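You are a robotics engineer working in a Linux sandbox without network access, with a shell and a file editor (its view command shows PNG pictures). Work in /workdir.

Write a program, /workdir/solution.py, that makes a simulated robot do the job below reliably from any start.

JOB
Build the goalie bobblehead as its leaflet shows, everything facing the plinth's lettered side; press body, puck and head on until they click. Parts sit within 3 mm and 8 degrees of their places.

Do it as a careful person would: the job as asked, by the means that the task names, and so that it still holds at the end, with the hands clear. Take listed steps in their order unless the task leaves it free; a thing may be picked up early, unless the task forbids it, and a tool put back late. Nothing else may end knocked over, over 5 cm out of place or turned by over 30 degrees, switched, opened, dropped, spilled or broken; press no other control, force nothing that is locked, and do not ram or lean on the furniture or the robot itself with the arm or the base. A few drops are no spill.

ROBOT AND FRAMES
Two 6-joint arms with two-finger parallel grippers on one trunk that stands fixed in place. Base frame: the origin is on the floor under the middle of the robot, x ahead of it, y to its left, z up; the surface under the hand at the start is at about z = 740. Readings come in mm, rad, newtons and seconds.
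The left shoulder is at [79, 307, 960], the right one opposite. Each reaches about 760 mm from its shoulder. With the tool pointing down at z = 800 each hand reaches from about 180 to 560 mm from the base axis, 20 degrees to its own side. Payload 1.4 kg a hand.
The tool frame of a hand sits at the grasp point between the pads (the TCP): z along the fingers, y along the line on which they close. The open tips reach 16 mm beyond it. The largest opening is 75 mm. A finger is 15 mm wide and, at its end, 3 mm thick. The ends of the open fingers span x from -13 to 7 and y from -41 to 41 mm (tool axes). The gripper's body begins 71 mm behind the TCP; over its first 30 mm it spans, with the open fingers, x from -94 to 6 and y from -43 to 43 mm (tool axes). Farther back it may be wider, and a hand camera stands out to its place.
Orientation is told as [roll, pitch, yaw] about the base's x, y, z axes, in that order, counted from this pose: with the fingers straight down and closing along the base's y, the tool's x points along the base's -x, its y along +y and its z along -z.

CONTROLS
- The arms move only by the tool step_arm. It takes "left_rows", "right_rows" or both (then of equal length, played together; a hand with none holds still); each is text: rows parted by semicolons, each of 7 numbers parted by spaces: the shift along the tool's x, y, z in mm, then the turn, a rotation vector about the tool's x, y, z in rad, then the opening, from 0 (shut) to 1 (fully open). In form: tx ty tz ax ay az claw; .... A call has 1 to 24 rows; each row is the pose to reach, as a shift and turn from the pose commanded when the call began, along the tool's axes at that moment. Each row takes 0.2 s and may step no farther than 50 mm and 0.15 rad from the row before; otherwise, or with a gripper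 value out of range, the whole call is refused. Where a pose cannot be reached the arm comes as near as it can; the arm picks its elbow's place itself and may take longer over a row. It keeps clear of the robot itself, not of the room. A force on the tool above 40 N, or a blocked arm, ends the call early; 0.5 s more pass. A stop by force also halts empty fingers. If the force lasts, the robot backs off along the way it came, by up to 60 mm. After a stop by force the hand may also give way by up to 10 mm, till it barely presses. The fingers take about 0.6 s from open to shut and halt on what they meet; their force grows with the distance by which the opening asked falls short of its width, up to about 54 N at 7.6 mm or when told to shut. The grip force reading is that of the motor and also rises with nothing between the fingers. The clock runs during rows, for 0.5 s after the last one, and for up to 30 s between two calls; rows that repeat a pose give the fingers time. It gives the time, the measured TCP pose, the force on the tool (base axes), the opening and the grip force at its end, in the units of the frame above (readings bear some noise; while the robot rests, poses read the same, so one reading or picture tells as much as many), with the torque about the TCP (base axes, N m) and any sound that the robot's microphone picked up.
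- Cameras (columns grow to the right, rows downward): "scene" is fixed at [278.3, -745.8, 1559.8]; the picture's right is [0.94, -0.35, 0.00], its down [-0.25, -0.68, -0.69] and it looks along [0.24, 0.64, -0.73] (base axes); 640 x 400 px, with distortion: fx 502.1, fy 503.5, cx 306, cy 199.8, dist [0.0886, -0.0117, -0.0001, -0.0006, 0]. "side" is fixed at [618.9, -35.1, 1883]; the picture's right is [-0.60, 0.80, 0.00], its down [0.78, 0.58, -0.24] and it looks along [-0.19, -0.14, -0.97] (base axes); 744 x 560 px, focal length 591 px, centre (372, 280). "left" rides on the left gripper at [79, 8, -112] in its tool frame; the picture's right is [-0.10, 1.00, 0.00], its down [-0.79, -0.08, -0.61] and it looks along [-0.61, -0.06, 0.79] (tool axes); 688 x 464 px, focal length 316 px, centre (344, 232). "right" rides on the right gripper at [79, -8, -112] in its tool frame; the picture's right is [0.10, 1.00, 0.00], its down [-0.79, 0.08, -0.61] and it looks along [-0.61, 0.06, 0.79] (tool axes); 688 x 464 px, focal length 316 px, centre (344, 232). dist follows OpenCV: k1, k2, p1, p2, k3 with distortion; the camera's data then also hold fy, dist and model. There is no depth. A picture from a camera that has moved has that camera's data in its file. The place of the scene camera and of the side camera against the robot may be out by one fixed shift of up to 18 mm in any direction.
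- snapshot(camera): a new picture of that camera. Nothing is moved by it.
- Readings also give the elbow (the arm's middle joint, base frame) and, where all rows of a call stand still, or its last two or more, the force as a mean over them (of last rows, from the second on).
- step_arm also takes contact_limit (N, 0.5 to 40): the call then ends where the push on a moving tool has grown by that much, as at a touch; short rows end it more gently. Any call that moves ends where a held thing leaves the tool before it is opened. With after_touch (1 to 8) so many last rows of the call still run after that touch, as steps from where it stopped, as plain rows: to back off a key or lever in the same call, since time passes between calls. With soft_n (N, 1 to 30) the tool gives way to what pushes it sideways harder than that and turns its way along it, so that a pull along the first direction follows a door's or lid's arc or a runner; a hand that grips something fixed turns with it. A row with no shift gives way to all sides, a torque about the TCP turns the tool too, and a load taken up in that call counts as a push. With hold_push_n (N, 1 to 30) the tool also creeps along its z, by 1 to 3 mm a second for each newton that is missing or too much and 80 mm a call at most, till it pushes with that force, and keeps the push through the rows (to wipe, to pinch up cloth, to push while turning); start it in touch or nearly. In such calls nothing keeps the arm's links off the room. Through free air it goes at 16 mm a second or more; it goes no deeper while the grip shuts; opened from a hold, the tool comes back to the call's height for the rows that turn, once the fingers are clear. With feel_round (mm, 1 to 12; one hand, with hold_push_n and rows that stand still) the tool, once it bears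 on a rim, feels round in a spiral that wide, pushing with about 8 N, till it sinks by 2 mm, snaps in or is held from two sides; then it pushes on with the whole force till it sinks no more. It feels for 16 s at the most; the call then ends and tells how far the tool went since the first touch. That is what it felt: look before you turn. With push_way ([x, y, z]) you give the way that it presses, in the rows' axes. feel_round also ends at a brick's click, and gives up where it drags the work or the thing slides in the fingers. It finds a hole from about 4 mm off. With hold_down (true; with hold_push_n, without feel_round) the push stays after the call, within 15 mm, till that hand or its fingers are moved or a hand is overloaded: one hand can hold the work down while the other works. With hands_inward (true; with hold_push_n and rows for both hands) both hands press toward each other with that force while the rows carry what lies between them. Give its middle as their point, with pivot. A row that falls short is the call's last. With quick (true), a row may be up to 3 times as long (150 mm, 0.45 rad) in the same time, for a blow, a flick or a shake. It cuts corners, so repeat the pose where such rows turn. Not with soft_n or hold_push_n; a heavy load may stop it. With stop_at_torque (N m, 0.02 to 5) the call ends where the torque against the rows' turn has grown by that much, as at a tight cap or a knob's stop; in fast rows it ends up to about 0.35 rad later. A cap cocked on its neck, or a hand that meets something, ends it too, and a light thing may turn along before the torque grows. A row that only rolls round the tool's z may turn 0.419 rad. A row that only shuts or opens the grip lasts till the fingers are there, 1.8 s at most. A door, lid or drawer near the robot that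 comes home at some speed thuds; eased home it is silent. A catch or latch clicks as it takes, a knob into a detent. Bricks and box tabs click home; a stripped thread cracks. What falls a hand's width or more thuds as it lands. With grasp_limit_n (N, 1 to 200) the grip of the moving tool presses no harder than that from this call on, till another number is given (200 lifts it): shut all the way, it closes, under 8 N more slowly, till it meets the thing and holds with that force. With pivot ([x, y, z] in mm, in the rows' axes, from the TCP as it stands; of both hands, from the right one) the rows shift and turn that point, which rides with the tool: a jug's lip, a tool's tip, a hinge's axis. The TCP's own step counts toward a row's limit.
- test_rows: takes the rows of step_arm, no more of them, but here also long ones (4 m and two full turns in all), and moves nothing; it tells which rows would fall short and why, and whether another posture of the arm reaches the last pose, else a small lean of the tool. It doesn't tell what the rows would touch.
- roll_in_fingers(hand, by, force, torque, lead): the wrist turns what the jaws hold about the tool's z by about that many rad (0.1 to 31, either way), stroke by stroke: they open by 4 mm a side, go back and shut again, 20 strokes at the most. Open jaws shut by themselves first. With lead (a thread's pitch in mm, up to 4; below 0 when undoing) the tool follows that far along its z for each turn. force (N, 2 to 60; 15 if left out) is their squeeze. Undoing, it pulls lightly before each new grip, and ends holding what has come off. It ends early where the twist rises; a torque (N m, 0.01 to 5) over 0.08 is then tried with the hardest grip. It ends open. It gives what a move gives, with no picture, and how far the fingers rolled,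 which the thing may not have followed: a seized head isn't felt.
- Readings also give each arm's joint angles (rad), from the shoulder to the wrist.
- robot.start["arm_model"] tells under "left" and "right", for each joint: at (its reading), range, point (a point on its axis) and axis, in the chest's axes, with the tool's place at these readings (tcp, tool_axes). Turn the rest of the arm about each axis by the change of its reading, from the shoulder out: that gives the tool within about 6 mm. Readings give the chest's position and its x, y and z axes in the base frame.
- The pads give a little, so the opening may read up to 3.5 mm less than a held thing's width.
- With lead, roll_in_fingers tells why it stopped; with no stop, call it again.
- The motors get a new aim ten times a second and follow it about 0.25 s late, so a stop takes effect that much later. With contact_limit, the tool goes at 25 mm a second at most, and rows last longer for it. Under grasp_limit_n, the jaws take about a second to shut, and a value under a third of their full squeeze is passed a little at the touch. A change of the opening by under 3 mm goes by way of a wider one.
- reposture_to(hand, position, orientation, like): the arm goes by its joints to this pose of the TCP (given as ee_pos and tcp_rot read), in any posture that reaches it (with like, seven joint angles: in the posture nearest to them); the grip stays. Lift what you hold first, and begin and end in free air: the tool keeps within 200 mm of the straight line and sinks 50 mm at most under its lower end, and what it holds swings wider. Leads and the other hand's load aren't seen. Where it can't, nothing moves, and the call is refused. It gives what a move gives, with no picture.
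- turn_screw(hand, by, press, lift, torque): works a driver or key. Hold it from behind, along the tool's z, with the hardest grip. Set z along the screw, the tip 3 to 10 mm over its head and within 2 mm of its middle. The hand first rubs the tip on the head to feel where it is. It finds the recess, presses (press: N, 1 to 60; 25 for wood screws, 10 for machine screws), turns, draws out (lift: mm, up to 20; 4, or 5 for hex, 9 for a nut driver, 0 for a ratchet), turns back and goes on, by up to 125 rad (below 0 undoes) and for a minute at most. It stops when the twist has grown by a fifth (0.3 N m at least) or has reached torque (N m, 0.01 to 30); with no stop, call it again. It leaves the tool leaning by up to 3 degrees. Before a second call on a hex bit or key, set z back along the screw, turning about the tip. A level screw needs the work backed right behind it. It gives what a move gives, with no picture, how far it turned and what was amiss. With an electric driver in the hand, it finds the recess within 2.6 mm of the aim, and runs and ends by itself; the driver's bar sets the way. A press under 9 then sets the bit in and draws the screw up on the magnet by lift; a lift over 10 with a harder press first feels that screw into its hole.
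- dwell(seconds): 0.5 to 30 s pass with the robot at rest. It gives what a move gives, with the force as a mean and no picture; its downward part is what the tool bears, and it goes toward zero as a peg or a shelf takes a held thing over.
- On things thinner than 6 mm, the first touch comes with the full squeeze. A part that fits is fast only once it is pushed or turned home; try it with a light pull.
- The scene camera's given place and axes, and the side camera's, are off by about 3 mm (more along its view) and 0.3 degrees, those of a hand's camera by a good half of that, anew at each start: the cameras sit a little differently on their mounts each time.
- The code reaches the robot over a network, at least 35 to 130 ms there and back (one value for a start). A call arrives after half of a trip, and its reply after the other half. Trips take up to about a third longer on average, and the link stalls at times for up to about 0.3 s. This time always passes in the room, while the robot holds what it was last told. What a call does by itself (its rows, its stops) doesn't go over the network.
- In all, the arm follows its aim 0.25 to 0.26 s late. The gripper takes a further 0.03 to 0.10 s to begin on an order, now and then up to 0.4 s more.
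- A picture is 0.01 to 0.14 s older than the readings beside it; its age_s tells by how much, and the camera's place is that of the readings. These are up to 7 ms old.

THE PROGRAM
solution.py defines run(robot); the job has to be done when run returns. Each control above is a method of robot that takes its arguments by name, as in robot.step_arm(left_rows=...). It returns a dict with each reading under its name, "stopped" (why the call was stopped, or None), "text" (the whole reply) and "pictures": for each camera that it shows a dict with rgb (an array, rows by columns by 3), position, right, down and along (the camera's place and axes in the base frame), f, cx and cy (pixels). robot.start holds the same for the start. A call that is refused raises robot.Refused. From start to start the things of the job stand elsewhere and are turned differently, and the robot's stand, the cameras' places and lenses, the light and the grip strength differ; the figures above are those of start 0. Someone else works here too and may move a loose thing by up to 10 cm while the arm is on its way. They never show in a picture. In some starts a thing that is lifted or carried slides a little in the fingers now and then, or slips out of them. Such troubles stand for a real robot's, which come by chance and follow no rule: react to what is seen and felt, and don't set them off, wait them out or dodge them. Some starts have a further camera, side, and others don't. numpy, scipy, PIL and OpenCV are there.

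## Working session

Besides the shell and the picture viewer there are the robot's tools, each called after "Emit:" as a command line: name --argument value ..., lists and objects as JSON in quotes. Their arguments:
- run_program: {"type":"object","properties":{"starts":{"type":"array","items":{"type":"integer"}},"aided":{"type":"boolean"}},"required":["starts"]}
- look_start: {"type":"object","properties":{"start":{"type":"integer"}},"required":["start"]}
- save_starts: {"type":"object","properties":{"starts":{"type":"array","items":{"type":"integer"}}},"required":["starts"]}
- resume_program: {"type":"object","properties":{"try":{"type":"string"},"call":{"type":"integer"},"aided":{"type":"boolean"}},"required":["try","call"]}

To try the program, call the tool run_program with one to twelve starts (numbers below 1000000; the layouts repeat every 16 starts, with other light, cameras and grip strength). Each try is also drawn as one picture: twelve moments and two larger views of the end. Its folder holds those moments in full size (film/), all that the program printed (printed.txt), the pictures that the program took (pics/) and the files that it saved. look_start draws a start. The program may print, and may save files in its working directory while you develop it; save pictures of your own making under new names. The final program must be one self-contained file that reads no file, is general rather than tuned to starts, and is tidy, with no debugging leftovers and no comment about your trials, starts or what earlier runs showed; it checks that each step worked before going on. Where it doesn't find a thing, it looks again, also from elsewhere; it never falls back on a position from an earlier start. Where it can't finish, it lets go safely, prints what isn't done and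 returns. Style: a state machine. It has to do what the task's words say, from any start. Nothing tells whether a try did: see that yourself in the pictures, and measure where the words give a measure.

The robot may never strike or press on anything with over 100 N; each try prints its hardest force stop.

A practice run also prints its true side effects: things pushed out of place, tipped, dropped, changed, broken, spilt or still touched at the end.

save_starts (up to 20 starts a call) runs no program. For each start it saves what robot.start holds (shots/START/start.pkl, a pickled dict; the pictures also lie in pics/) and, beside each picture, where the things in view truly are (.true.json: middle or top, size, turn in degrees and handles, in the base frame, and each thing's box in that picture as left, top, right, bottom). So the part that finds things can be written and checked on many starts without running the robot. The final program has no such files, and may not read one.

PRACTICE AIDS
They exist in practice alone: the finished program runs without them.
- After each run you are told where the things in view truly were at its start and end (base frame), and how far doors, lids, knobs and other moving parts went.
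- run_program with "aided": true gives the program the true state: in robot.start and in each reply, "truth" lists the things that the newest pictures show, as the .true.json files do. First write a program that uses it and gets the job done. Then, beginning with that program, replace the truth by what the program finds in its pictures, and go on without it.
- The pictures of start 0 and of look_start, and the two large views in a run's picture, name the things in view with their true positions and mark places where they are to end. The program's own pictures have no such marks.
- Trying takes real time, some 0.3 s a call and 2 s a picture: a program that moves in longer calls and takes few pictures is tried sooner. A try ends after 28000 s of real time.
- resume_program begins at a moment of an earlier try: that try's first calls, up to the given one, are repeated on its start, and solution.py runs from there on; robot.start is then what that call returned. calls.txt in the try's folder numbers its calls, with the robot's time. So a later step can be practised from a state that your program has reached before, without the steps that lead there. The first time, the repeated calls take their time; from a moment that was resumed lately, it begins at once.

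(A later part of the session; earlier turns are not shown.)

```bash
cd /workdir && ls && wc -l src/*.py dev/*.py && cat build.sh && cat src/a_geo.py src/b_models.py
```

```text
__pycache__
build.sh
dev
log.sh
pics
runs
shots
solution.py
src
start0
   206 src/a_geo.py
    65 src/b_models.py
   253 src/c_vision.py
    94 src/e_kin.py
   143 src/f_belief.py
    96 src/g_arm.py
   116 src/h_room.py
   123 src/i_plan.py
    99 src/j_sight.py
   123 src/k_skills.py
   235 src/l_job.py
     1 dev/aided.py
    12 dev/an1.py
    24 dev/an2.py
    14 dev/an3.py
    14 dev/an4.py
    22 dev/an5.py
    27 dev/an6.py
    19 dev/an7.py
    30 dev/an8.py
    32 dev/an9.py
    85 dev/base.py
     5 dev/drv.py
    22 dev/dry.py
    10 dev/fit_body.py
    10 dev/fit_head.py
    67 dev/fitdev.py
   129 dev/geo.py
    32 dev/grip.py
   105 dev/hooks.py
    70 dev/lib.py
    19 dev/lib2.py
     8 dev/looks.py
    25 dev/models.py
    17 dev/mont.py
    58 dev/motion0.py
    38 dev/par.py
    31 dev/resid.py
    21 dev/util.py
    43 dev/x1.py
    21 dev/x2.py
    24 dev/x3.py
  2588 total
#!/bin/bash
cd /workdir; cat src/*.py > solution.py; for f in "$@"; do cat dev/$f.py >> solution.py; done; python3 -m py_compile solution.py && wc -l solution.py
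"""Builds the goalie bobblehead: backdrop, body, stick, puck and head, in the leaflet's order.

The hand cameras fit solid models of the parts to their pictures. A Kalman filter joins these
fits with the arms' readings, so it knows the parts, the grips and the arms' own errors together.
A state machine plans a grip for each part, steers it over its seat by sight and presses it home.
Lengths are in mm, angles in rad. A part's x runs to its viewer's right, y to its back, z up.
"""
import contextlib
import copy
import functools
import itertools
from collections import namedtuple

import cv2
import numpy as np
from scipy import ndimage
from scipy.spatial import Delaunay
from scipy.spatial.distance import cdist
from scipy.spatial.transform import Rotation

TABLE = 740.0
UP = np.array([0.0, 0.0, 1.0])


class Trouble(Exception):
    """A step did not work."""


# ---------------------------------------------------------------- poses

def unit(v):
    return v / np.maximum(np.linalg.norm(v, axis=-1, keepdims=True), 1e-12)


def shift(x=0.0, y=0.0, z=0.0):
    x, y, z = np.broadcast_arrays(x, y, z)
    T = np.tile(np.eye(4), x.shape + (1, 1))
    T[..., :3, 3] = np.stack([x, y, z], -1)
    return T


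def turn(axis, angle):
    i, j = {'x': (1, 2), 'y': (2, 0), 'z': (0, 1)}[axis]
    T = np.tile(np.eye(4), np.shape(angle) + (1, 1))
    T[..., i, i] = T[..., j, j] = np.cos(angle)
    T[..., j, i] = np.sin(angle)
    T[..., i, j] = -np.sin(angle)
    return T


def pose(position, rotation):
    T = shift(*position)
    T[:3, :3] = Rotation.from_matrix(rotation).as_matrix()
    return T


def inv(T):
    return np.linalg.inv(T)


def apply(T, points):
    return np.asarray(points, float) @ np.swapaxes(T[..., :3, :3], -1, -2) + (
        T[:3, 3] if T.ndim == 2 else T[..., None, :3, 3])


def twist(v):
    return pose(v[:3], Rotation.from_rotvec(v[3:]).as_matrix())


def untwist(T):
    return np.r_[T[:3, 3], Rotation.from_matrix(T[:3, :3]).as_rotvec()]


def adjoint(T):
    """Turns a small motion told in the frame T into the same motion told in T's parent frame."""
    R = T[:3, :3]
    return np.block([[R, np.cross(T[:3, 3], R.T).T], [np.zeros((3, 3)), R]])


def heading(T):
    return np.arctan2(T[..., 1, 0], T[..., 0, 0])


def wrap(angle):
    return (angle + np.pi) % (2 * np.pi) - np.pi


def stand(x, y, yaw):
    return shift(x, y, TABLE) @ turn('z', yaw)


FINGERS_DOWN = turn('y', np.pi)

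# ---------------------------------------------------------------- solids

PURPLE, GREEN, WHITE, BLACK, GREY, ORANGE, WOOD, GLOSS, HOLE, STEEL = range(10)
Solid = namedtuple('Solid', 'round paint centre half axes')


def ball(paint, centre, radii):
    return [Solid(3, paint, centre, np.ones(3) * radii, np.eye(3))]


def box(paint, centre, half, lean=0.0):
    return [Solid(0, paint, centre, half, turn('y', lean)[:3, :3])]


def rod(paint, a, b, radius):
    a, b = np.array(a, float), np.array(b, float)
    z = unit(b - a)
    x = unit(np.cross([0.31, 0.73, 0.11], z))
    half = (radius, radius, np.linalg.norm(b - a) / 2)
    return [Solid(2, paint, (a + b) / 2, half, np.c_[x, np.cross(z, x), z])]


class Shape:
    """A union of boxes, cylinders and ellipsoids, which are round along 0, 2 or 3 of their axes."""

    def __init__(self, solids):
        self.round, self.paint, self.centre, self.half, self.axes = map(np.array, zip(*solids))
        self.scale = self.axes * self.half[:, None, :]
        self.unscale = inv(self.scale)
        self.radius = np.where(self.round == 3, self.half.max(1), np.linalg.norm(self.half, axis=1))
        extent = np.abs(self.scale).sum(2)
        self.low, self.high = (self.centre - extent).min(0), (self.centre + extent).max(0)
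        self.middle = (self.low + self.high) / 2
        self.corners = np.array(list(itertools.product(*zip(self.low, self.high))))

    def cast(self, eye, rays):
        """Each ray's nearest hit: how far along the ray (inf for none), which solid, which face."""
        depth = np.full(len(rays), np.inf)
        solid, face = np.full(len(rays), -1), np.zeros(len(rays), int)
        to = self.centre - eye
        near = (to @ unit(rays).T) ** 2 > ((to ** 2).sum(1) - self.radius ** 2)[:, None]
        for i in np.flatnonzero(near.any(1)):
            k, m = np.flatnonzero(near[i]), self.round[i]
            o, d = self.unscale[i] @ -to[i], rays[k] @ self.unscale[i].T
            enter, leave = np.full(len(k), -np.inf), np.full(len(k), np.inf)
            side = np.zeros(len(k), int)
            with np.errstate(divide='ignore', invalid='ignore'):
                if m:
                    a, b = (d[:, :m] ** 2).sum(1), d[:, :m] @ o[:m]
                    root = np.sqrt(b * b - a * (o[:m] @ o[:m] - 1))
                    enter, leave = (-b - root) / a, (-b + root) / a
                for j in range(m, 3):
                    t = (-1 - o[j]) / d[:, j], (1 - o[j]) / d[:, j]
                    side[np.minimum(*t) > enter] = j + 1
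                    enter, leave = np.maximum(enter, np.minimum(*t)), np.minimum(leave, np.maximum(*t))
                hit = (enter <= leave) & (enter > 0) & (enter < depth[k])
            depth[k[hit]], solid[k[hit]], face[k[hit]] = enter[hit], i, side[hit]
        return depth, solid, face

    def rims(self, eye, step):
        """Points about `step` apart on each solid's rim as the eye sees it: places, tangents, solids."""
        pieces, axis = [], np.eye(3)

        def line(i, middle, half):
            n = int(2 * np.linalg.norm(half * self.half[i]) / step)
            t = (2 * np.arange(n)[:, None] + 1 - n) / max(n, 1)
            pieces.append((middle + t * half, np.tile(half, (n, 1)), np.full(n, i)))

        def ring(i, middle, x, y):
            n = max(6, int(np.pi * np.linalg.norm(np.array([x, y]) * self.half[i], axis=1).sum() / step))
            t = np.arange(n)[:, None] * 2 * np.pi / n
            pieces.append((middle + x * np.cos(t) + y * np.sin(t), y * np.cos(t) - x * np.sin(t), np.full(n, i)))

        for i, m in enumerate(self.round):
            o = self.unscale[i] @ (eye - self.centre[i])
            if m == 0:
                o[2] *= self.paint[i] != HOLE    # a slot's far rim is chamfered and shows no clear edge
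                for j, a, b in itertools.product(range(3), (-1, 1), (-1, 1)):
                    if a * o[j - 1] > 1 or b * o[j - 2] > 1:
                        line(i, a * axis[j - 1] + b * axis[j - 2], axis[j])
                continue
            o[m:] = 0
            square = max(o @ o, 1.0)
            x = np.sqrt(1 - 1 / square) * unit(np.cross(o, UP if m == 2 else [0.3, 0.5, 0.8]))
            if m == 3:
                ring(i, o / square, x, np.cross(unit(o), x))
                continue
            for side in (-1, 1):
                ring(i, side * UP, axis[0], axis[1])
                line(i, o / square + side * x, UP)
        place, tangent, solid = map(np.concatenate, zip(*pieces))
        scale = self.scale[solid]
        return (self.centre[solid] + np.einsum('nij,nj->ni', scale, place),
                unit(np.einsum('nij,nj->ni', scale, tangent)), solid)

    def distance(self, points, radii=0.0):
        """Signed gap between spheres and the surface; far off, their gap to the bounding box."""
        gap = np.linalg.norm(np.maximum(np.maximum(self.low - points, points - self.high), 0), axis=-1)
        near = gap - radii < 35
        p, least = points[near], np.inf
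        for m, centre, half, axes in zip(self.round, self.centre, self.half, self.axes) if len(p) else ():
            v = (p - centre) @ axes + 1e-9
            if m == 3:
                k = np.linalg.norm(v / half, axis=1)
                d = np.maximum(k * (k - 1) / np.linalg.norm(v / half ** 2, axis=1), (np.abs(v) - half).max(1))
            else:
                v = np.c_[np.hypot(v[:, 0], v[:, 1]), np.abs(v[:, 2])] - half[1:] if m else np.abs(v) - half
                d = np.linalg.norm(np.maximum(v, 0), axis=1) + np.minimum(v.max(1), 0)
            least = np.minimum(least, d)
        gap[near] = least
        return gap - radii




# ---------------------------------------------------------------- the kit

def slot(x, y, z, half_length, half_width):
    return box(HOLE, (x, y, z), (half_length, half_width, 0.02))


def body_solids():
    solids = (box(GREY, (0, 0, 4.6), (20, 12, 4.6)) + ball(BLACK, (0, 0, 49.8), (19, 12.5, 10.6))
              + ball(PURPLE, (0, 0, 69.1), (19.5, 13.5, 24.7)) + ball(WHITE, (0, -14, 65.8), (4.4, 0.3, 3.6))
              + box(WHITE, (-21.2, -17.9, 57.6), (6.9, 2.4, 9.7)) + ball(ORANGE, (22, -16, 59.8), (9, 6.3, 10.1))
              + ball(BLACK, (0, 0, 90.1), (8.8, 8.8, 3.1)) + rod(STEEL, (0, 0, 92), (0, 0, 126), 4)
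              + rod(WHITE, (0, 0, 126.4), (0, 0, 135.6), 4.4))
    for s in (-1, 1):
        elbow = (22.9 * s, -2.2, 65.9)
        solids += (box(WHITE, (10.5 * s, -1, 28.1), (6.9, 7.8, 18.9)) + ball(GREEN, (16.1 * s, 0, 80.9), (8.3, 8.3, 9))
                   + rod(PURPLE, (18.6 * s, 0, 78.8), elbow, 6.4) + ball(PURPLE, elbow, 6.4)
                   + rod(PURPLE, elbow, (21.3 * s, -14.1, 58.4), 5.5)
                   + ball(WHITE, (5.8 * s, -14, 69.8), (1.8, 0.3, 2.3)) + ball(WHITE, (2.2 * s, -14, 73.2), (1.8, 0.3, 2.3)))
        for z in (19, 28, 37):
            solids += box(GREEN, (10.5 * s, -1, z), (8.1, 9, 0.8))
    return solids


def head_solids():
    solids = (rod(BLACK, (0, 0, 0), (0, 0, 6.1), 13.9) + ball(WHITE, (0, 0, 29.9), (21, 20.2, 25))
              + ball(WHITE, (0, -17.2, 17.9), (10.5, 10.9, 9)) + ball(BLACK, (0, -27.1, 20.5), (4.6, 2.8, 2.5))
              + ball(PURPLE, (0, 1.2, 44.8), (23.6, 26.3, 18.1)) + ball(PURPLE, (0, 4.7, 39.5), (22.8, 22.5, 13.8))
              + rod(PURPLE, (0, 3.4, 22.9), (0, 3.4, 41.2), 19.7))
    for s in (-1, 1):
        solids += (ball(WHITE, (21.1 * s, -0.6, 57.2), (8.5, 3.7, 8.6)) + ball(WHITE, (6.9 * s, -4, 18.4), 14.4)
                   + ball(BLACK, (8.5 * s, -18.6, 30.3), 1.8) + ball(PURPLE, (22.4 * s, -3.7, 37), (1.4, 5.8, 5.3)))
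    stripe = [(0, 0.2 - 28.1 * np.cos(a), 42.1 + 21.2 * np.sin(a)) for a in np.radians(np.linspace(22, 178, 9))]
    for a, b in zip(stripe, stripe[1:]):
        solids += rod(GREEN, a, b, 1.1)
    return solids


SHAFT_LEAN = 0.19
SHAPES = {name: Shape(solids) for name, solids in {
    'plinth': (box(GLOSS, (0, 0, 10.35), (47.95, 43, 7.65)) + slot(0, 34, 18, 37.45, 2.9) + slot(0, 0, 18, 21.2, 13.05)
               + slot(-6, -31, 18, 21.35, 3.1) + rod(STEEL, (33, -29, 18), (33, -29, 24), 1.35)),
    'rest': box(WOOD, (0, 0, 8), (100, 25, 8)) + slot(47.5, 0, 16, 37, 2.5) + slot(-50.5, 0, 16, 21, 2.5),
    'backdrop': (box(GREY, (0, 0, 45), (35.55, 2, 44.55)) + box(PURPLE, (0, -2, 37.7), (35.3, 0.02, 32.7))
                 + box(GREEN, (0, -2, 79.95), (35.5, 0.02, 9.55))),
    'body': body_solids(),
    'stick': (box(BLACK, (0, 0, 6), (20, 2, 6)) + box(WOOD, (-17.8, 0, 26.5), (4.9, 1.95, 17.5), -SHAFT_LEAN)
              + box(WOOD, (-24.2, 0, 60), (3, 1.9, 20), -SHAFT_LEAN)),
    'puck': rod(BLACK, (0, 0, 0), (0, 0, 10), 8.9),
    'head': head_solids()}.items()}

# The thin light lines of the net that is printed on the backdrop, as pairs of ends.
NET = np.array([[(x, -2, 6), (x, -2, 66)] for x in 7.79 * np.arange(-3.5, 4)]
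               + [[(-34, -2, z), (34, -2, z)] for z in 10.7 + 8 * np.arange(8)])

# A seat: what a part goes on, where it ends, how far it slides in, and whether it clicks.
Seat = namedtuple('Seat', 'base pose depth clicks')
IN_REST = {'backdrop': Seat('rest', shift(47.5, 0, 6), 10, False),
           'stick': Seat('rest', shift(-50.5, 0, 7), 9, False)}
SEATS = {'backdrop': Seat('plinth', shift(0, 34, 6), 12, False),    # in the leaflet's order
         'body': Seat('plinth', shift(0, 0, 11), 7, True),
         'stick': Seat('plinth', shift(-6, -31, 9), 9, False),
         'puck': Seat('plinth', shift(33, -29, 18), 6, True),
         'head': Seat('body', shift(0, 0, 126), 10, True)}
```

```bash
cd /workdir && cat src/c_vision.py src/e_kin.py src/f_belief.py
```

```text
# ---------------------------------------------------------------- pictures

# Each paint is a blend of two Gaussians: mean and spread of warmth, purpleness and log brightness,
# all measured against the table. The last two rows are for the table and for everything else.
COLOURS = np.array([
    [(-.16, .24, -.6, .17, .10, .6), (-.32, .51, -.7, .12, .22, .5)],
    [(0.0, -.32, .1, .18, .14, .45), (.50, -.74, -.3, .25, .20, .4)],
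    [(-.10, -.01, -.1, .10, .04, .4), (-.28, -.02, .6, .08, .03, .4)],
    [(-.35, .03, -.6, .09, .05, .55), (-.04, .08, -1.5, .18, .08, .6)],
    [(-.18, 0.0, -.3, .10, .03, .4), (-.36, -.01, .3, .09, .04, .4)],
    [(.33, -.05, -.3, .13, .04, .35), (.58, -.12, -.6, .13, .05, .4)],
    [(.35, -.09, -.2, .14, .04, .45), (.15, -.05, .2, .10, .03, .3)],
    [(0.0, .17, -1.5, .18, .09, .5), (-.36, .08, -.2, .08, .08, .7)],
    [(-.38, .04, -.6, .07, .05, .8), (-.33, .17, -1.7, .12, .10, .7)],
    [(-.24, -.01, .3, .13, .03, .5), (-.24, .07, -.7, .12, .07, .6)],
    [(.02, 0.0, 0.0, .08, .025, .2), (.05, 0.0, -.2, .14, .035, .5)],
    [(-.25, -.02, .5, .14, .04, .5), (-.10, 0.0, -.4, .35, .25, .9)]], np.float32)
FINGER_HULLS = np.array([
    [(7, 0, 16), (7, 3, 16), (-2, 0, 16), (-14, 0, 1), (-55, 1, -35), (7, 26, -48), (3, 27, -70), (3, 1, -70)],
    [(-55, 1, -35), (-94, 1, -44), (-94, 1, -70), (3, 1, -70), (3, 27, -70), (3, 27, -58), (3, 1, -58), (-55, 20, -50)]])
FINGER_RIM = np.array([(-42, 1.8, -24), (-14, -0.8, 1), (-2, -0.65, 14.1), (7, -0.3, 14.1), (7, 2.3, 14.1),
                       (7, 7.0, -12.2), (7, 19.5, -42)])
PALM_HULL = np.array(list(itertools.product((6, -94), (-46, 46), (-56, -120))))
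Outline = namedtuple('Outline', 'points uv normal paints')
LINE = -2    # in place of the paints beside an edge, for a thin light line


def sample(image, uv):
    uv = np.asarray(uv, np.float32)
    return cv2.remap(image, uv[..., 0], uv[..., 1], cv2.INTER_LINEAR, borderMode=cv2.BORDER_REPLICATE)


def blur(image, sigma):
    return cv2.GaussianBlur(image, (0, 0), sigma)


def contrast(a, b):
    """The step between two colours, with a change of hue counting threefold, and that per brightness."""
    mean, step = (a + b) / 2, b - a
    along = (step * unit(mean + 5)).sum(-1)
    size = np.sqrt(np.maximum(9 * (step ** 2).sum(-1) - 8 * along ** 2, 0))
    return size, size / (mean.mean(-1) + 12)


def paint_odds(colour):
    """For each paint, the chance that a pixel shows it and not the background; last, that it is the table."""
    mean, spread = COLOURS[..., :3].reshape(-1, 3), COLOURS[..., 3:].reshape(-1, 3)
    square = colour ** 2 @ spread.T ** -2 - 2 * colour @ (mean / spread ** 2).T + ((mean / spread) ** 2).sum(1)
    density = np.exp(-0.5 * np.minimum(square, 60)) / spread.prod(1)
    density = density[..., ::2] + density[..., 1::2]
    table, other = 0.7 * density[..., -2:-1], 0.3 * density[..., -1:] + 0.01
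    return np.concatenate([density[..., :-2] / (density[..., :-2] + table + other), table / (table + other)], -1)


class View:
    """A picture, its colours measured against the table's, and where the hand is not in the way."""

    def __init__(self, picture, table_tint=None):
        self.rgb = picture['rgb'].astype(np.float32)
        self.f, self.centre = picture['f'], np.array([picture['cx'], picture['cy']]) - 0.5
        self.clear = np.ones(self.rgb.shape[:2], np.float32)
        colour = np.log(blur(self.rgb, 0.8) + 3) @ np.float32([[.57, .82, .333], [.25, -1.39, .333], [-.82, .57, .333]])
        tint = colour[::4, ::4, :2].reshape(-1, 2)
        self.tint, spread = ((0.6, 0.09), 0.25) if table_tint is None else (table_tint, 0.1)
        for spread in (spread, 0.12, 0.08):
            weight = np.exp(-0.5 * ((tint - self.tint) ** 2).sum(1) / spread ** 2)
            self.tint = (weight @ tint + 300 * np.array(self.tint)) / (weight.sum() + 300)
        colour[..., :2] -= self.tint
        wood = np.exp(-0.5 * (colour[::8, ::8, :2] ** 2).sum(-1) / 0.08 ** 2) + 1e-4
        colour[..., 2] -= cv2.resize(blur(wood * colour[::8, ::8, 2], 8) / blur(wood, 8), self.size)
        self.colour = colour

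    @property
    def size(self):
        return self.rgb.shape[1::-1]

    def odds(self):
        return paint_odds(self.colour)

    def pixels(self, step=1):
        return np.dstack(np.meshgrid(*(np.arange(0, n, step) for n in self.size)))

    def project(self, points):
        return points[..., :2] / np.maximum(points[..., 2:], 1) * self.f + self.centre

    def rays(self, uv):
        return np.c_[(uv - self.centre) / self.f, np.ones(len(uv))]

    def shows(self, uv):
        inside = ((uv >= 2) & (uv < np.array(self.size) - 3)).all(-1)
        x, y = (uv * inside[..., None]).round().astype(int).T
        return inside & (self.clear[y, x].T > 0.5)

    def hide_hand(self, mount, opening):
        fingers = [(hull + [0, opening / 2, 0]) * [1, side, 1] for hull in FINGER_HULLS for side in (-1, 1)]
        for hull in [PALM_HULL, *fingers]:
            corners = self.project(apply(inv(mount), hull)).round().astype(np.int32)
            cv2.fillConvexPoly(self.clear, cv2.convexHull(corners), 0)
        self.clear = cv2.erode(self.clear, np.ones((5, 5), np.uint8))

    def window(self, middle, half, zoom):
        """The square round a pixel, made smaller by the factor zoom."""
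        part, n = copy.copy(self), int(half / zoom) + 1
        part.f, part.centre = self.f / zoom, (self.centre - middle) / zoom + n
        to_part = np.c_[np.eye(2) / zoom, n - middle / zoom]
        for name, soften, border in (('rgb', 0.6, 1), ('colour', 0.3, 1), ('clear', 0.01, 0)):
            image = blur(getattr(self, name), soften * zoom)
            setattr(part, name, cv2.warpAffine(image, to_part, (2 * n + 1, 2 * n + 1), borderMode=border))
        return part


def cast(scene, rays):
    """Nearest hits of a camera's rays in a list of (shape, pose): depth, which shape, solid, face, paint."""
    depth, hits = np.full(len(rays), np.inf), np.full((4, len(rays)), -1)
    for i, (shape, T) in enumerate(scene):
        d, solid, face = shape.cast(-T[:3, 3] @ T[:3, :3], rays @ T[:3, :3])
        k = d < depth
        depth[k], hits[:, k] = d[k], np.array([np.full(len(d), i), solid, face, shape.paint[solid]])[:, k]
    return depth, *hits


def normals(view, T, points, tangent):
    return unit(view.project(apply(T, points + 0.01 * tangent)) - view.project(apply(T, points)))[:, ::-1] * [1, -1]


def outline(view, scene, index, spacing=2.5):
    """The visible edges of one shape of a scene, with the paints on their two sides (-1: unknown)."""
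    shape, T = scene[index]
    eye = inv(T)[:3, 3]
    points, tangent, solid = shape.rims(eye, spacing * np.linalg.norm(eye - shape.middle) / view.f)
    seen = apply(T, points)
    uv, normal = view.project(seen), normals(view, T, points, tangent)
    k = np.flatnonzero(view.shows(uv) & (seen[:, 2] > 20))
    k = k[cast(scene, view.rays(uv[k]))[0] > seen[k, 2] - 0.4]
    sides = view.rays(np.r_[uv[k] - 0.7 * normal[k], uv[k] + 0.7 * normal[k]])
    _, owner, hit, face, paint = (a.reshape(2, -1) for a in cast(scene, sides))
    own = (owner == index) & (hit == solid[k])
    keep = own.any(0) & ((paint[0] != paint[1]) | (owner[0] != owner[1]) | (own.all(0) & (face[0] != face[1])))
    k = k[keep]
    return Outline(points[k], uv[k], normal[k], paint[:, keep].T)


def with_net(view, scene, index, edges):
    """A backdrop's outline together with the lines of its net, where they show apart."""
    T = scene[index][1]
    points = np.linspace(NET[:, 0], NET[:, 1], 24).reshape(-1, 3)
    tangent = np.tile(unit(NET[:, 1] - NET[:, 0]), (24, 1))
    seen, normal = apply(T, points), normals(view, T, points, tangent)
    uv = view.project(seen)
    apart = np.abs(((view.project(apply(T, points + 8 * np.abs(tangent[:, ::-1]))) - uv) * normal).sum(1))
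    k = view.shows(uv) & (apart > 6) & (cast(scene, view.rays(uv))[0] > seen[:, 2] - 0.4)
    return Outline(*map(np.concatenate, zip(edges, (points[k], uv[k], normal[k], np.full((k.sum(), 2), LINE)))))


def match(view, edges, sigma):
    """How far along its normal each edge lies in the picture, and how well it shows (0 to 1)."""
    t = np.arange(-int(2.5 * sigma) - 3, int(2.5 * sigma) + 3.1, 0.5)
    uv = edges.uv[:, None] + t[:, None] * edges.normal[:, None]
    rgb, odds = sample(view.rgb, uv), paint_odds(sample(view.colour, uv))
    strength, size = contrast(rgb[:, :-4], rgb[:, 4:])[1], contrast(rgb[:, :-4] ** 1.5, rgb[:, 4:] ** 1.5)[0]
    line, light = edges.paints[:, 0] == LINE, rgb[..., 1]
    size[line] = np.maximum(2 * light[:, 2:-2] - light[:, :-4] - light[:, 4:], 0)[line]
    strength[line] = 2 * size[line] / (light[line, 2:-2] + 12)
    left, mid, right, t, each = size[:, :-2], size[:, 1:-1], size[:, 2:], t[3:-3], np.arange(len(uv))
    merit = ((mid >= left) & (mid > right)) * (strength / (strength + 0.2))[:, 1:-1]
    first, second = (odds[each, :, paint] * (paint >= 0)[:, None] for paint in edges.paints.T)
    change = (first - second)[:, :-6] - (first - second)[:, 6:]
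    best = each, (merit * np.exp(1.5 * change.clip(-1, 1) - 0.5 * (t / sigma) ** 2)).argmax(1)
    vertex = (left - right)[best] / (2 * (left - 2 * mid + right)[best] - 1e-6)
    return t[best[1]] + 0.5 * np.clip(vertex, -0.5, 0.5), merit[best]


def pixel_jacobian(view, T, points, normal):
    """How edge points move along their normals in the picture when their shape moves in its own axes."""
    seen, normal = apply(T, points), np.broadcast_to(normal, (len(points), 2))
    pull = np.c_[normal, -(normal * seen[:, :2] / seen[:, 2:]).sum(1)] * view.f / seen[:, 2:] @ T[:3, :3]
    return np.c_[pull, np.cross(points, pull)]


class Finder:
    """Searches the piece of a picture where a group of shapes may be, by colours and edges together."""
    PAINTS = len(COLOURS) - 1

    def __init__(self, view, group, spread, others=()):
        self.spread, self.random = spread + 1e-8 * np.eye(6), np.random.default_rng(0)
        points = np.vstack([apply(T, shape.corners) for shape, T in group])
        uv = view.project(points).clip(-40, np.array(view.size) + 40)
        centre, radius = (uv.min(0) + uv.max(0)) / 2, np.ptp(uv, axis=0).max() / 2
        J = self.flow(view, group[0][1], points.mean(0, keepdims=True))[0]
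        doubt = min(np.sqrt(np.diag(J @ spread @ J.T).max()), 150)
        zoom = max(1, radius / 55, doubt / 25)
        self.view = view.window(centre, radius + 3 * doubt + 8 * zoom, zoom)
        pixels = self.view.pixels()
        hidden = cast(others, self.view.rays(pixels.reshape(-1, 2)))[0] < points[:, 2].mean()
        self.clear = self.view.clear * ~hidden.reshape(pixels.shape[:2])
        self.view.clear = np.ones_like(self.clear)
        steps = [1.3 * np.array([np.cos(a), np.sin(a)]) for a in np.arange(8) * np.pi / 8]
        edge = np.dstack([contrast(*(sample(self.view.rgb, pixels + s * step) for s in (-1, 1)))[1] for step in steps])
        edge = edge / (edge + 0.25)
        cues = np.dstack([2 * paint_odds(self.view.colour) - 1, 2 * edge - 1.4 * np.roll(edge, 4, axis=2) - 0.2])
        self.cues = [blur(cues * self.clear[..., None], sigma) for sigma in (2.2, 1.2, 0.7, 0.3)]

    @staticmethod
    def flow(view, T, points):
        return np.stack([pixel_jacobian(view, T, apply(inv(T), points), axis) for axis in np.eye(2)], 1)

    def template(self, group):
        """The cues that the group should show, as rows of point, pixel, cue and weight."""
        edges = [outline(self.view, group, i) for i in range(len(group))]
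        points = np.vstack([apply(T, e.points) for (_, T), e in zip(group, edges)])
        _, uv, normal, paints = map(np.concatenate, zip(*edges))
        way = (np.arctan2(normal[:, 1], normal[:, 0]) * 8 / np.pi).round() % 8
        outward = normal * np.where(paints[:, :1] < 0, -2.5, 2.5)
        pixels = self.random.uniform(uv.min(0), uv.max(0), (700, 2)) if len(uv) else uv
        depth, *_, paint = cast(group, self.view.rays(pixels))
        kinds = ((np.c_[points, uv, self.PAINTS + way], 0.5),
                 (np.c_[points, uv + outward, paints.max(1)][paints.min(1) < 0], -0.2),
                 (np.c_[self.view.rays(pixels) * depth.clip(0, 1e4)[:, None], pixels, paint][paint >= 0], 0.3))
        kinds = [(self.random.permutation(rows)[:160], weight) for rows, weight in kinds]
        return np.vstack([np.c_[rows, np.full(len(rows), weight / max(len(rows), 8))] for rows, weight in kinds])

    def search(self, group, draws=2000):
        """Shifts the group within its doubt. Returns the best score and the first shape's pose there."""
        rows, T = self.template(group), group[0][1]
        if len(rows) < 20:
            return 0.0, T
        root = np.linalg.cholesky(self.spread)
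        flow = (self.flow(self.view, T, rows[:, :3]) @ root).reshape(-1, 6)
        z = 1.3 * self.random.standard_normal((draws, 6))
        for cues, reach in zip(self.cues, (2.0, 1.0, 0.5, 0.5)):
            uv = rows[:, 3:5] + (z @ flow.T).reshape(len(z), -1, 2)
            x, y = (uv + 0.5).clip(0, len(cues) - 1).astype(int).transpose(2, 0, 1)
            share = np.maximum(self.clear[y, x] @ np.abs(rows[:, 6]), 0.45)
            score = cues[y, x, rows[:, 5].astype(int)] @ rows[:, 6] * 1.1 / (share + 0.1) - 0.003 * (z ** 2).sum(1)
            order = np.argsort(-score)[:int(10 * reach)]
            best, jitter = z[order[0]], np.linalg.cholesky(inv(np.eye(6) + flow.T @ flow / len(rows) / reach ** 2))
            z = np.r_[z[order], self.random.choice(z[order], draws // 3) + self.random.normal(size=(draws // 3, 6)) @ jitter.T]
        return score.max(), T @ twist(root @ best)


def finger_outline(view, T, opening):
    """The silhouettes of the two fingers, for a hand whose pose before the camera is T."""
    pieces = []
    for side in (-1, 1):
        rim = (FINGER_RIM + [0, opening / 2, 0]) * [1, side, 1]
        for a, b in zip(rim, rim[1:]):
            t = np.linspace(0, 1, int(np.linalg.norm(b - a) / 1.6) + 2)[1:-1, None]
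            pieces.append((a + t * (b - a), (b - a) * np.ones_like(t), np.tile([BLACK, -1][::side], t.shape)))
    points, tangent, paints = map(np.vstack, zip(*pieces))
    return Outline(points, view.project(apply(T, points)), normals(view, T, points, tangent), paints)



# ---------------------------------------------------------------- the arms' build

def beads(a, b, first, last=None):
    """A row of overlapping spheres (x, y, z, radius) whose radius runs from first to last."""
    a, b = np.r_[a, first], np.r_[b, last or first]
    spheres, t = [b], 0.0
    while t < 1:
        spheres.append(a + t * (b - a))
        t += max(1.2 * spheres[-1][3], 3.0) / np.linalg.norm(b[:3] - a[:3])
    return np.array(spheres)


WIDEST = 75.0
FINGER = np.vstack([
    beads((5, 1.5, 14.5), (-7, 14, -58), 1.5, 13.5), beads((2, 1.5, 14.5), (-30, 14, -58), 1.5, 13.5),
    beads((-8, 2.5, 3), (-55, 14, -58), 2.5, 13.5), beads((-1, 1.5, 14.5), (-52, 7, -35), 1.5, 6),
    beads((-52, 7, -38), (-86, 10, -52), 7, 8), beads((-7, 14, -58), (-81, 14, -58), 13.5)])
PALM = np.vstack(
    [beads((x, -30, -71), (x, 30, -71), 14) for x in (-7, -25, -44, -63, -81)]
    + [beads((-45, 0, -105), (-45, 0, -175), 33), beads((-15, 0, -125), (80, 0, -125), 9),
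       beads((85, -8, -122), (85, 8, -122), 17)])
UPPER_ARM, FOREARM = beads((0, 0, 140), (0, 0, 264), 52), beads((0, 0, 40), (0, 0, 252), 54)
WRIST = beads((-60, 0, 30), (-60, 0, 74), 45)


def hand_spheres(opening):
    finger = FINGER + [0, opening / 2, 0, 0]
    return np.vstack([finger, finger * [1, -1, 1, 1], PALM])


class Linkage:
    """An arm's kinematics from its foot on. Joints: azimuth, shoulder, elbow, wrist pitch, wrist yaw, roll."""
    SHOULDER, UPPER, FORE, CRANK, WRIST, OFFSET, TOOL = 20.0, 264.0, 252.24, 0.24017, 74.0, 44.0, 166.3
    AXES = (2, 1, 1, 1, 0, 2)
    LOW = np.array([-2.0, -1.0, 0.42, -1.53, -1.35, -2.05])
    HIGH = np.array([2.0, 2.05, 2.85, 1.53, 1.35, 2.05])
    GIVE = np.array([0, 0.7, 0.8, 9.5, 20, 0]) * 1.2e-5    # under the hand's weight, per mm of its lever

    def frames(self, q):
        """The frames of the six joints and of the tool."""
        q = np.moveaxis(np.asarray(q, float), -1, 0)
        chain = [turn('z', q[0]),
                 shift(x=self.SHOULDER) @ turn('y', q[1]),
                 shift(z=self.UPPER) @ turn('y', q[2] - self.CRANK),
                 shift(z=self.FORE) @ turn('y', q[3] + self.CRANK),
                 shift(z=self.WRIST) @ turn('x', q[4]),
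                 turn('z', q[5]),
                 shift(self.OFFSET, 0, self.TOOL)]
        return list(itertools.accumulate(chain, np.matmul))

    def forward(self, q):
        return self.frames(q)[-1]

    def jacobian(self, q):
        """The tool's motion, in its own axes, for a turn of each joint."""
        frames = self.frames(q)
        back = inv(frames[-1])
        return np.array([adjoint(back @ T)[:, 3 + axis] for T, axis in zip(frames, self.AXES)]).T

    def inverse(self, T):
        wrist = (T @ [-self.OFFSET, 0, -self.TOOL, 1])[..., :3]
        azimuth = np.arctan2(wrist[..., 1], wrist[..., 0])
        R = turn('z', -azimuth) @ T
        pitch = np.arctan2(R[..., 0, 2], R[..., 2, 2]) % (2 * np.pi)
        out = np.hypot(wrist[..., 0], wrist[..., 1]) - self.SHOULDER - self.WRIST * np.sin(pitch)
        rise = wrist[..., 2] - self.WRIST * np.cos(pitch)
        cosine = (out ** 2 + rise ** 2 - self.UPPER ** 2 - self.FORE ** 2) / (2 * self.UPPER * self.FORE)
        bend = np.arccos(np.clip(cosine, -1, 1))
        shoulder = np.arctan2(out, rise) - np.arctan2(self.FORE * np.sin(bend), self.UPPER + self.FORE * np.cos(bend))
        elbow = bend + self.CRANK
        return np.stack([azimuth, shoulder, elbow, pitch - shoulder - elbow,
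                         -np.arcsin(np.clip(R[..., 1, 2], -1, 1)), np.arctan2(R[..., 1, 0], R[..., 1, 1])], -1)

    def margin(self, q):
        """How far postures keep from the joints' limits; it is negative for a pose that is out of reach."""
        return np.minimum(q - self.LOW, self.HIGH - q).min(-1)

    def sag(self, q):
        frames = self.frames(q)
        middle = (frames[-1] @ [-self.OFFSET, 0, -110, 1])[..., :3]
        levers = [np.cross(middle - T[..., :3, 3], T[..., :3, axis])[..., 2] for T, axis in zip(frames, self.AXES)]
        return self.GIVE * np.stack(levers, -1)

    def spheres(self, q, hand):
        """Centres (postures x spheres x 3) and radii of spheres that fill the arm and the hand."""
        frames = self.frames(q)
        parts = ((frames[1], UPPER_ARM), (frames[2], FOREARM), (frames[3], WRIST), (frames[6], hand))
        return (np.concatenate([apply(T, s[:, :3]) for T, s in parts], -2),
                np.concatenate([s[:, 3] for _, s in parts]))


LINKAGE = Linkage()


# ---------------------------------------------------------------- what is believed to be where

SIDES = {'left': 1, 'right': -1}
FREE = 1e4


def doubt(across, up, tilt, yaw):
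    return np.array([across, across, up, tilt, tilt, yaw])


class Belief:
    """A Kalman filter over a tree of frames: foot, arm, hand and camera of each side, and the things.

    A frame's six unknowns are a small motion in its own axes; an arm's are the errors of its joints.
    The hand's frame holds what those errors do not explain, which fades as the arm moves on.
    """
    JOINT_DOUBT = np.array([0.02, 0.015, 0.015, 0.03, 0.035, 0.035])
    HAND_DOUBT = doubt(1.0, 1.0, 0.005, 0.005)

    def __init__(self, arms):
        names = [side + end for side in SIDES for end in (' foot', ' arm', '', ' camera')] + list(SHAPES)
        self.block = {name: slice(6 * i, 6 * i + 6) for i, name in enumerate(names)}
        self.P, self.total = np.zeros((6 * len(names),) * 2), np.zeros(6 * len(names))
        self.joints, self.errors, self.parent, self.local, self.axes = {}, {}, {}, {}, {}
        for side, sign in SIDES.items():
            mount = shift(79.2, 7.8 * sign, -112.3) @ turn('z', np.pi / 2 + 0.0972 * sign) @ turn('x', -0.6592)
            self.put(side + ' foot', 'world', arms[side].foot @ turn('y', -0.012), doubt(4, 1.5, 0.012, 0))
            self.put(side + ' arm', side + ' foot', np.eye(4), self.JOINT_DOUBT)
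            self.put(side, side + ' arm', np.eye(4), self.HAND_DOUBT)
            self.put(side + ' camera', side, mount, doubt(1.3, 2.2, 0.004, 0.004))
            self.joints[side], self.errors[side] = arms[side].q, np.array([0, 0.005, 0.003, 0.02, 0, 0])
            self.bend(side)

    def bend(self, side):
        q = self.joints[side] + self.errors[side]
        self.local[side + ' arm'], self.axes[side + ' arm'] = LINKAGE.forward(q), LINKAGE.jacobian(q)

    def locate(self, name):
        """A frame's pose in the world, and how it moves in its own axes with each unknown."""
        if name == 'world':
            return np.eye(4), np.zeros((6, len(self.P)))
        T, above = self.locate(self.parent[name])
        motion = adjoint(inv(self.local[name])) @ above
        motion[:, self.block[name]] = self.axes.get(name, np.eye(6))
        return T @ self.local[name], motion

    def between(self, base, name):
        (A, a), (B, b) = self.locate(base), self.locate(name)
        return inv(A) @ B, b - adjoint(inv(B) @ A) @ a

    def pose(self, name, base='world'):
        return self.between(base, name)[0]

    def spread(self, name, base):
        motion = self.between(base, name)[1]
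        return motion @ self.P @ motion.T

    def scene(self, base, names):
        return [(SHAPES[name], self.pose(name, base)) for name in names]

    def things(self):
        return [name for name in SHAPES if name in self.parent]

    def root(self, name):
        return self.root(self.parent[name]) if self.parent[name] in SHAPES else name

    def family(self, name):
        """A thing and all that sits on it."""
        return [name] + [member for other in self.things() if self.parent[other] == name for member in self.family(other)]

    def posture(self, side, hand):
        """The joint readings at which a hand truly has these poses."""
        q = LINKAGE.inverse(inv(self.local[side + ' foot']) @ hand @ inv(self.local[side]))
        return q - self.errors[side] - LINKAGE.sag(q)

    def spheres(self, side, q, hand):
        centres, radii = LINKAGE.spheres(q + self.errors[side] + LINKAGE.sag(q), hand)
        return apply(self.local[side + ' foot'], centres), radii

    def loosen(self, name, sigma, frame=np.eye(4)):
        """Adds doubt to a frame's pose, told about another frame whose pose in its axes is given."""
        self.P[self.block[name], self.block[name]] += adjoint(frame) * np.square(sigma) @ adjoint(frame).T

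    def put(self, name, parent, T, sigma):
        self.parent[name], self.local[name] = parent, T
        self.P[self.block[name]] = self.P[:, self.block[name]] = 0
        self.loosen(name, sigma)

    def attach(self, name, parent):
        change = np.eye(len(self.P))
        self.local[name], change[self.block[name]] = self.between(parent, name)
        self.parent[name], self.P = parent, change @ self.P @ change.T

    def arm_moved(self, side, joints):
        keep = np.exp(-np.abs(joints - self.joints[side]).sum() / 1.5 - 0.01)
        self.joints[side], self.local[side] = joints, twist(keep * untwist(self.local[side]))
        self.P[self.block[side]] *= keep
        self.P[:, self.block[side]] *= keep
        self.loosen(side, self.HAND_DOUBT * np.sqrt(1 - keep ** 2))
        self.bend(side)

    def moved(self, x=0.0, P=None):
        """A copy, with the unknowns changed by x."""
        other, x = copy.copy(self), x + np.zeros(len(self.P))
        other.P, other.total = (self.P if P is None else P).copy(), self.total + x
        other.parent, other.joints, other.axes = dict(self.parent), dict(self.joints), {}
        other.errors = {side: q + x[self.block[side + ' arm']] for side, q in self.errors.items()}
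        other.local = {name: T @ twist(x[self.block[name]]) for name, T in self.local.items()}
        for side in SIDES:
            other.bend(side)
        return other

    def weigh(self, A, weight, miss):
        """The most likely unknowns x and their covariance, given that A x should come to miss."""
        P = np.linalg.solve(np.eye(len(self.P)) + self.P @ (A.T * weight) @ A, self.P)
        return P @ (A.T * weight) @ miss, (P + P.T) / 2

    def told(self, name, base, T, sigma, frame=np.eye(4)):
        """The belief after learning a frame's pose against another, to sigma along the axes of `frame`."""
        now, A = self.between(base, name)
        into = adjoint(inv(frame))
        return self.moved(*self.weigh(into @ A, 1 / np.square(sigma), into @ untwist(inv(now) @ T)))

    def fitted(self, view, camera, outlines, guess, sigmas):
        """The belief after laying outlines on a picture's edges, and the share of them that lies on one."""
        x, P, share = guess.total - self.total, self.P, 0.0
        for sigma in sigmas:
            trial, rows = self.moved(x), []
            for name, edges in outlines(trial).items():
                if len(edges.uv) > 8:
                    T, motion = trial.between(camera, name)
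                    miss, merit = match(view, edges, sigma)
                    A = pixel_jacobian(view, T, edges.points, edges.normal) @ motion
                    rows.append((A, miss + A @ x, merit * 70 / max(len(miss), 40), merit))
            if not rows:
                break
            A, miss, weight, merit = map(np.concatenate, zip(*rows))
            for _ in range(4):
                x, P = self.weigh(A, weight / (1 + ((miss - A @ x) / (0.5 * sigma)) ** 2), miss)
            share = np.mean((np.abs(miss - A @ x) < 0.8) & (merit > 0.1))
        return self.moved(x, P), share
```

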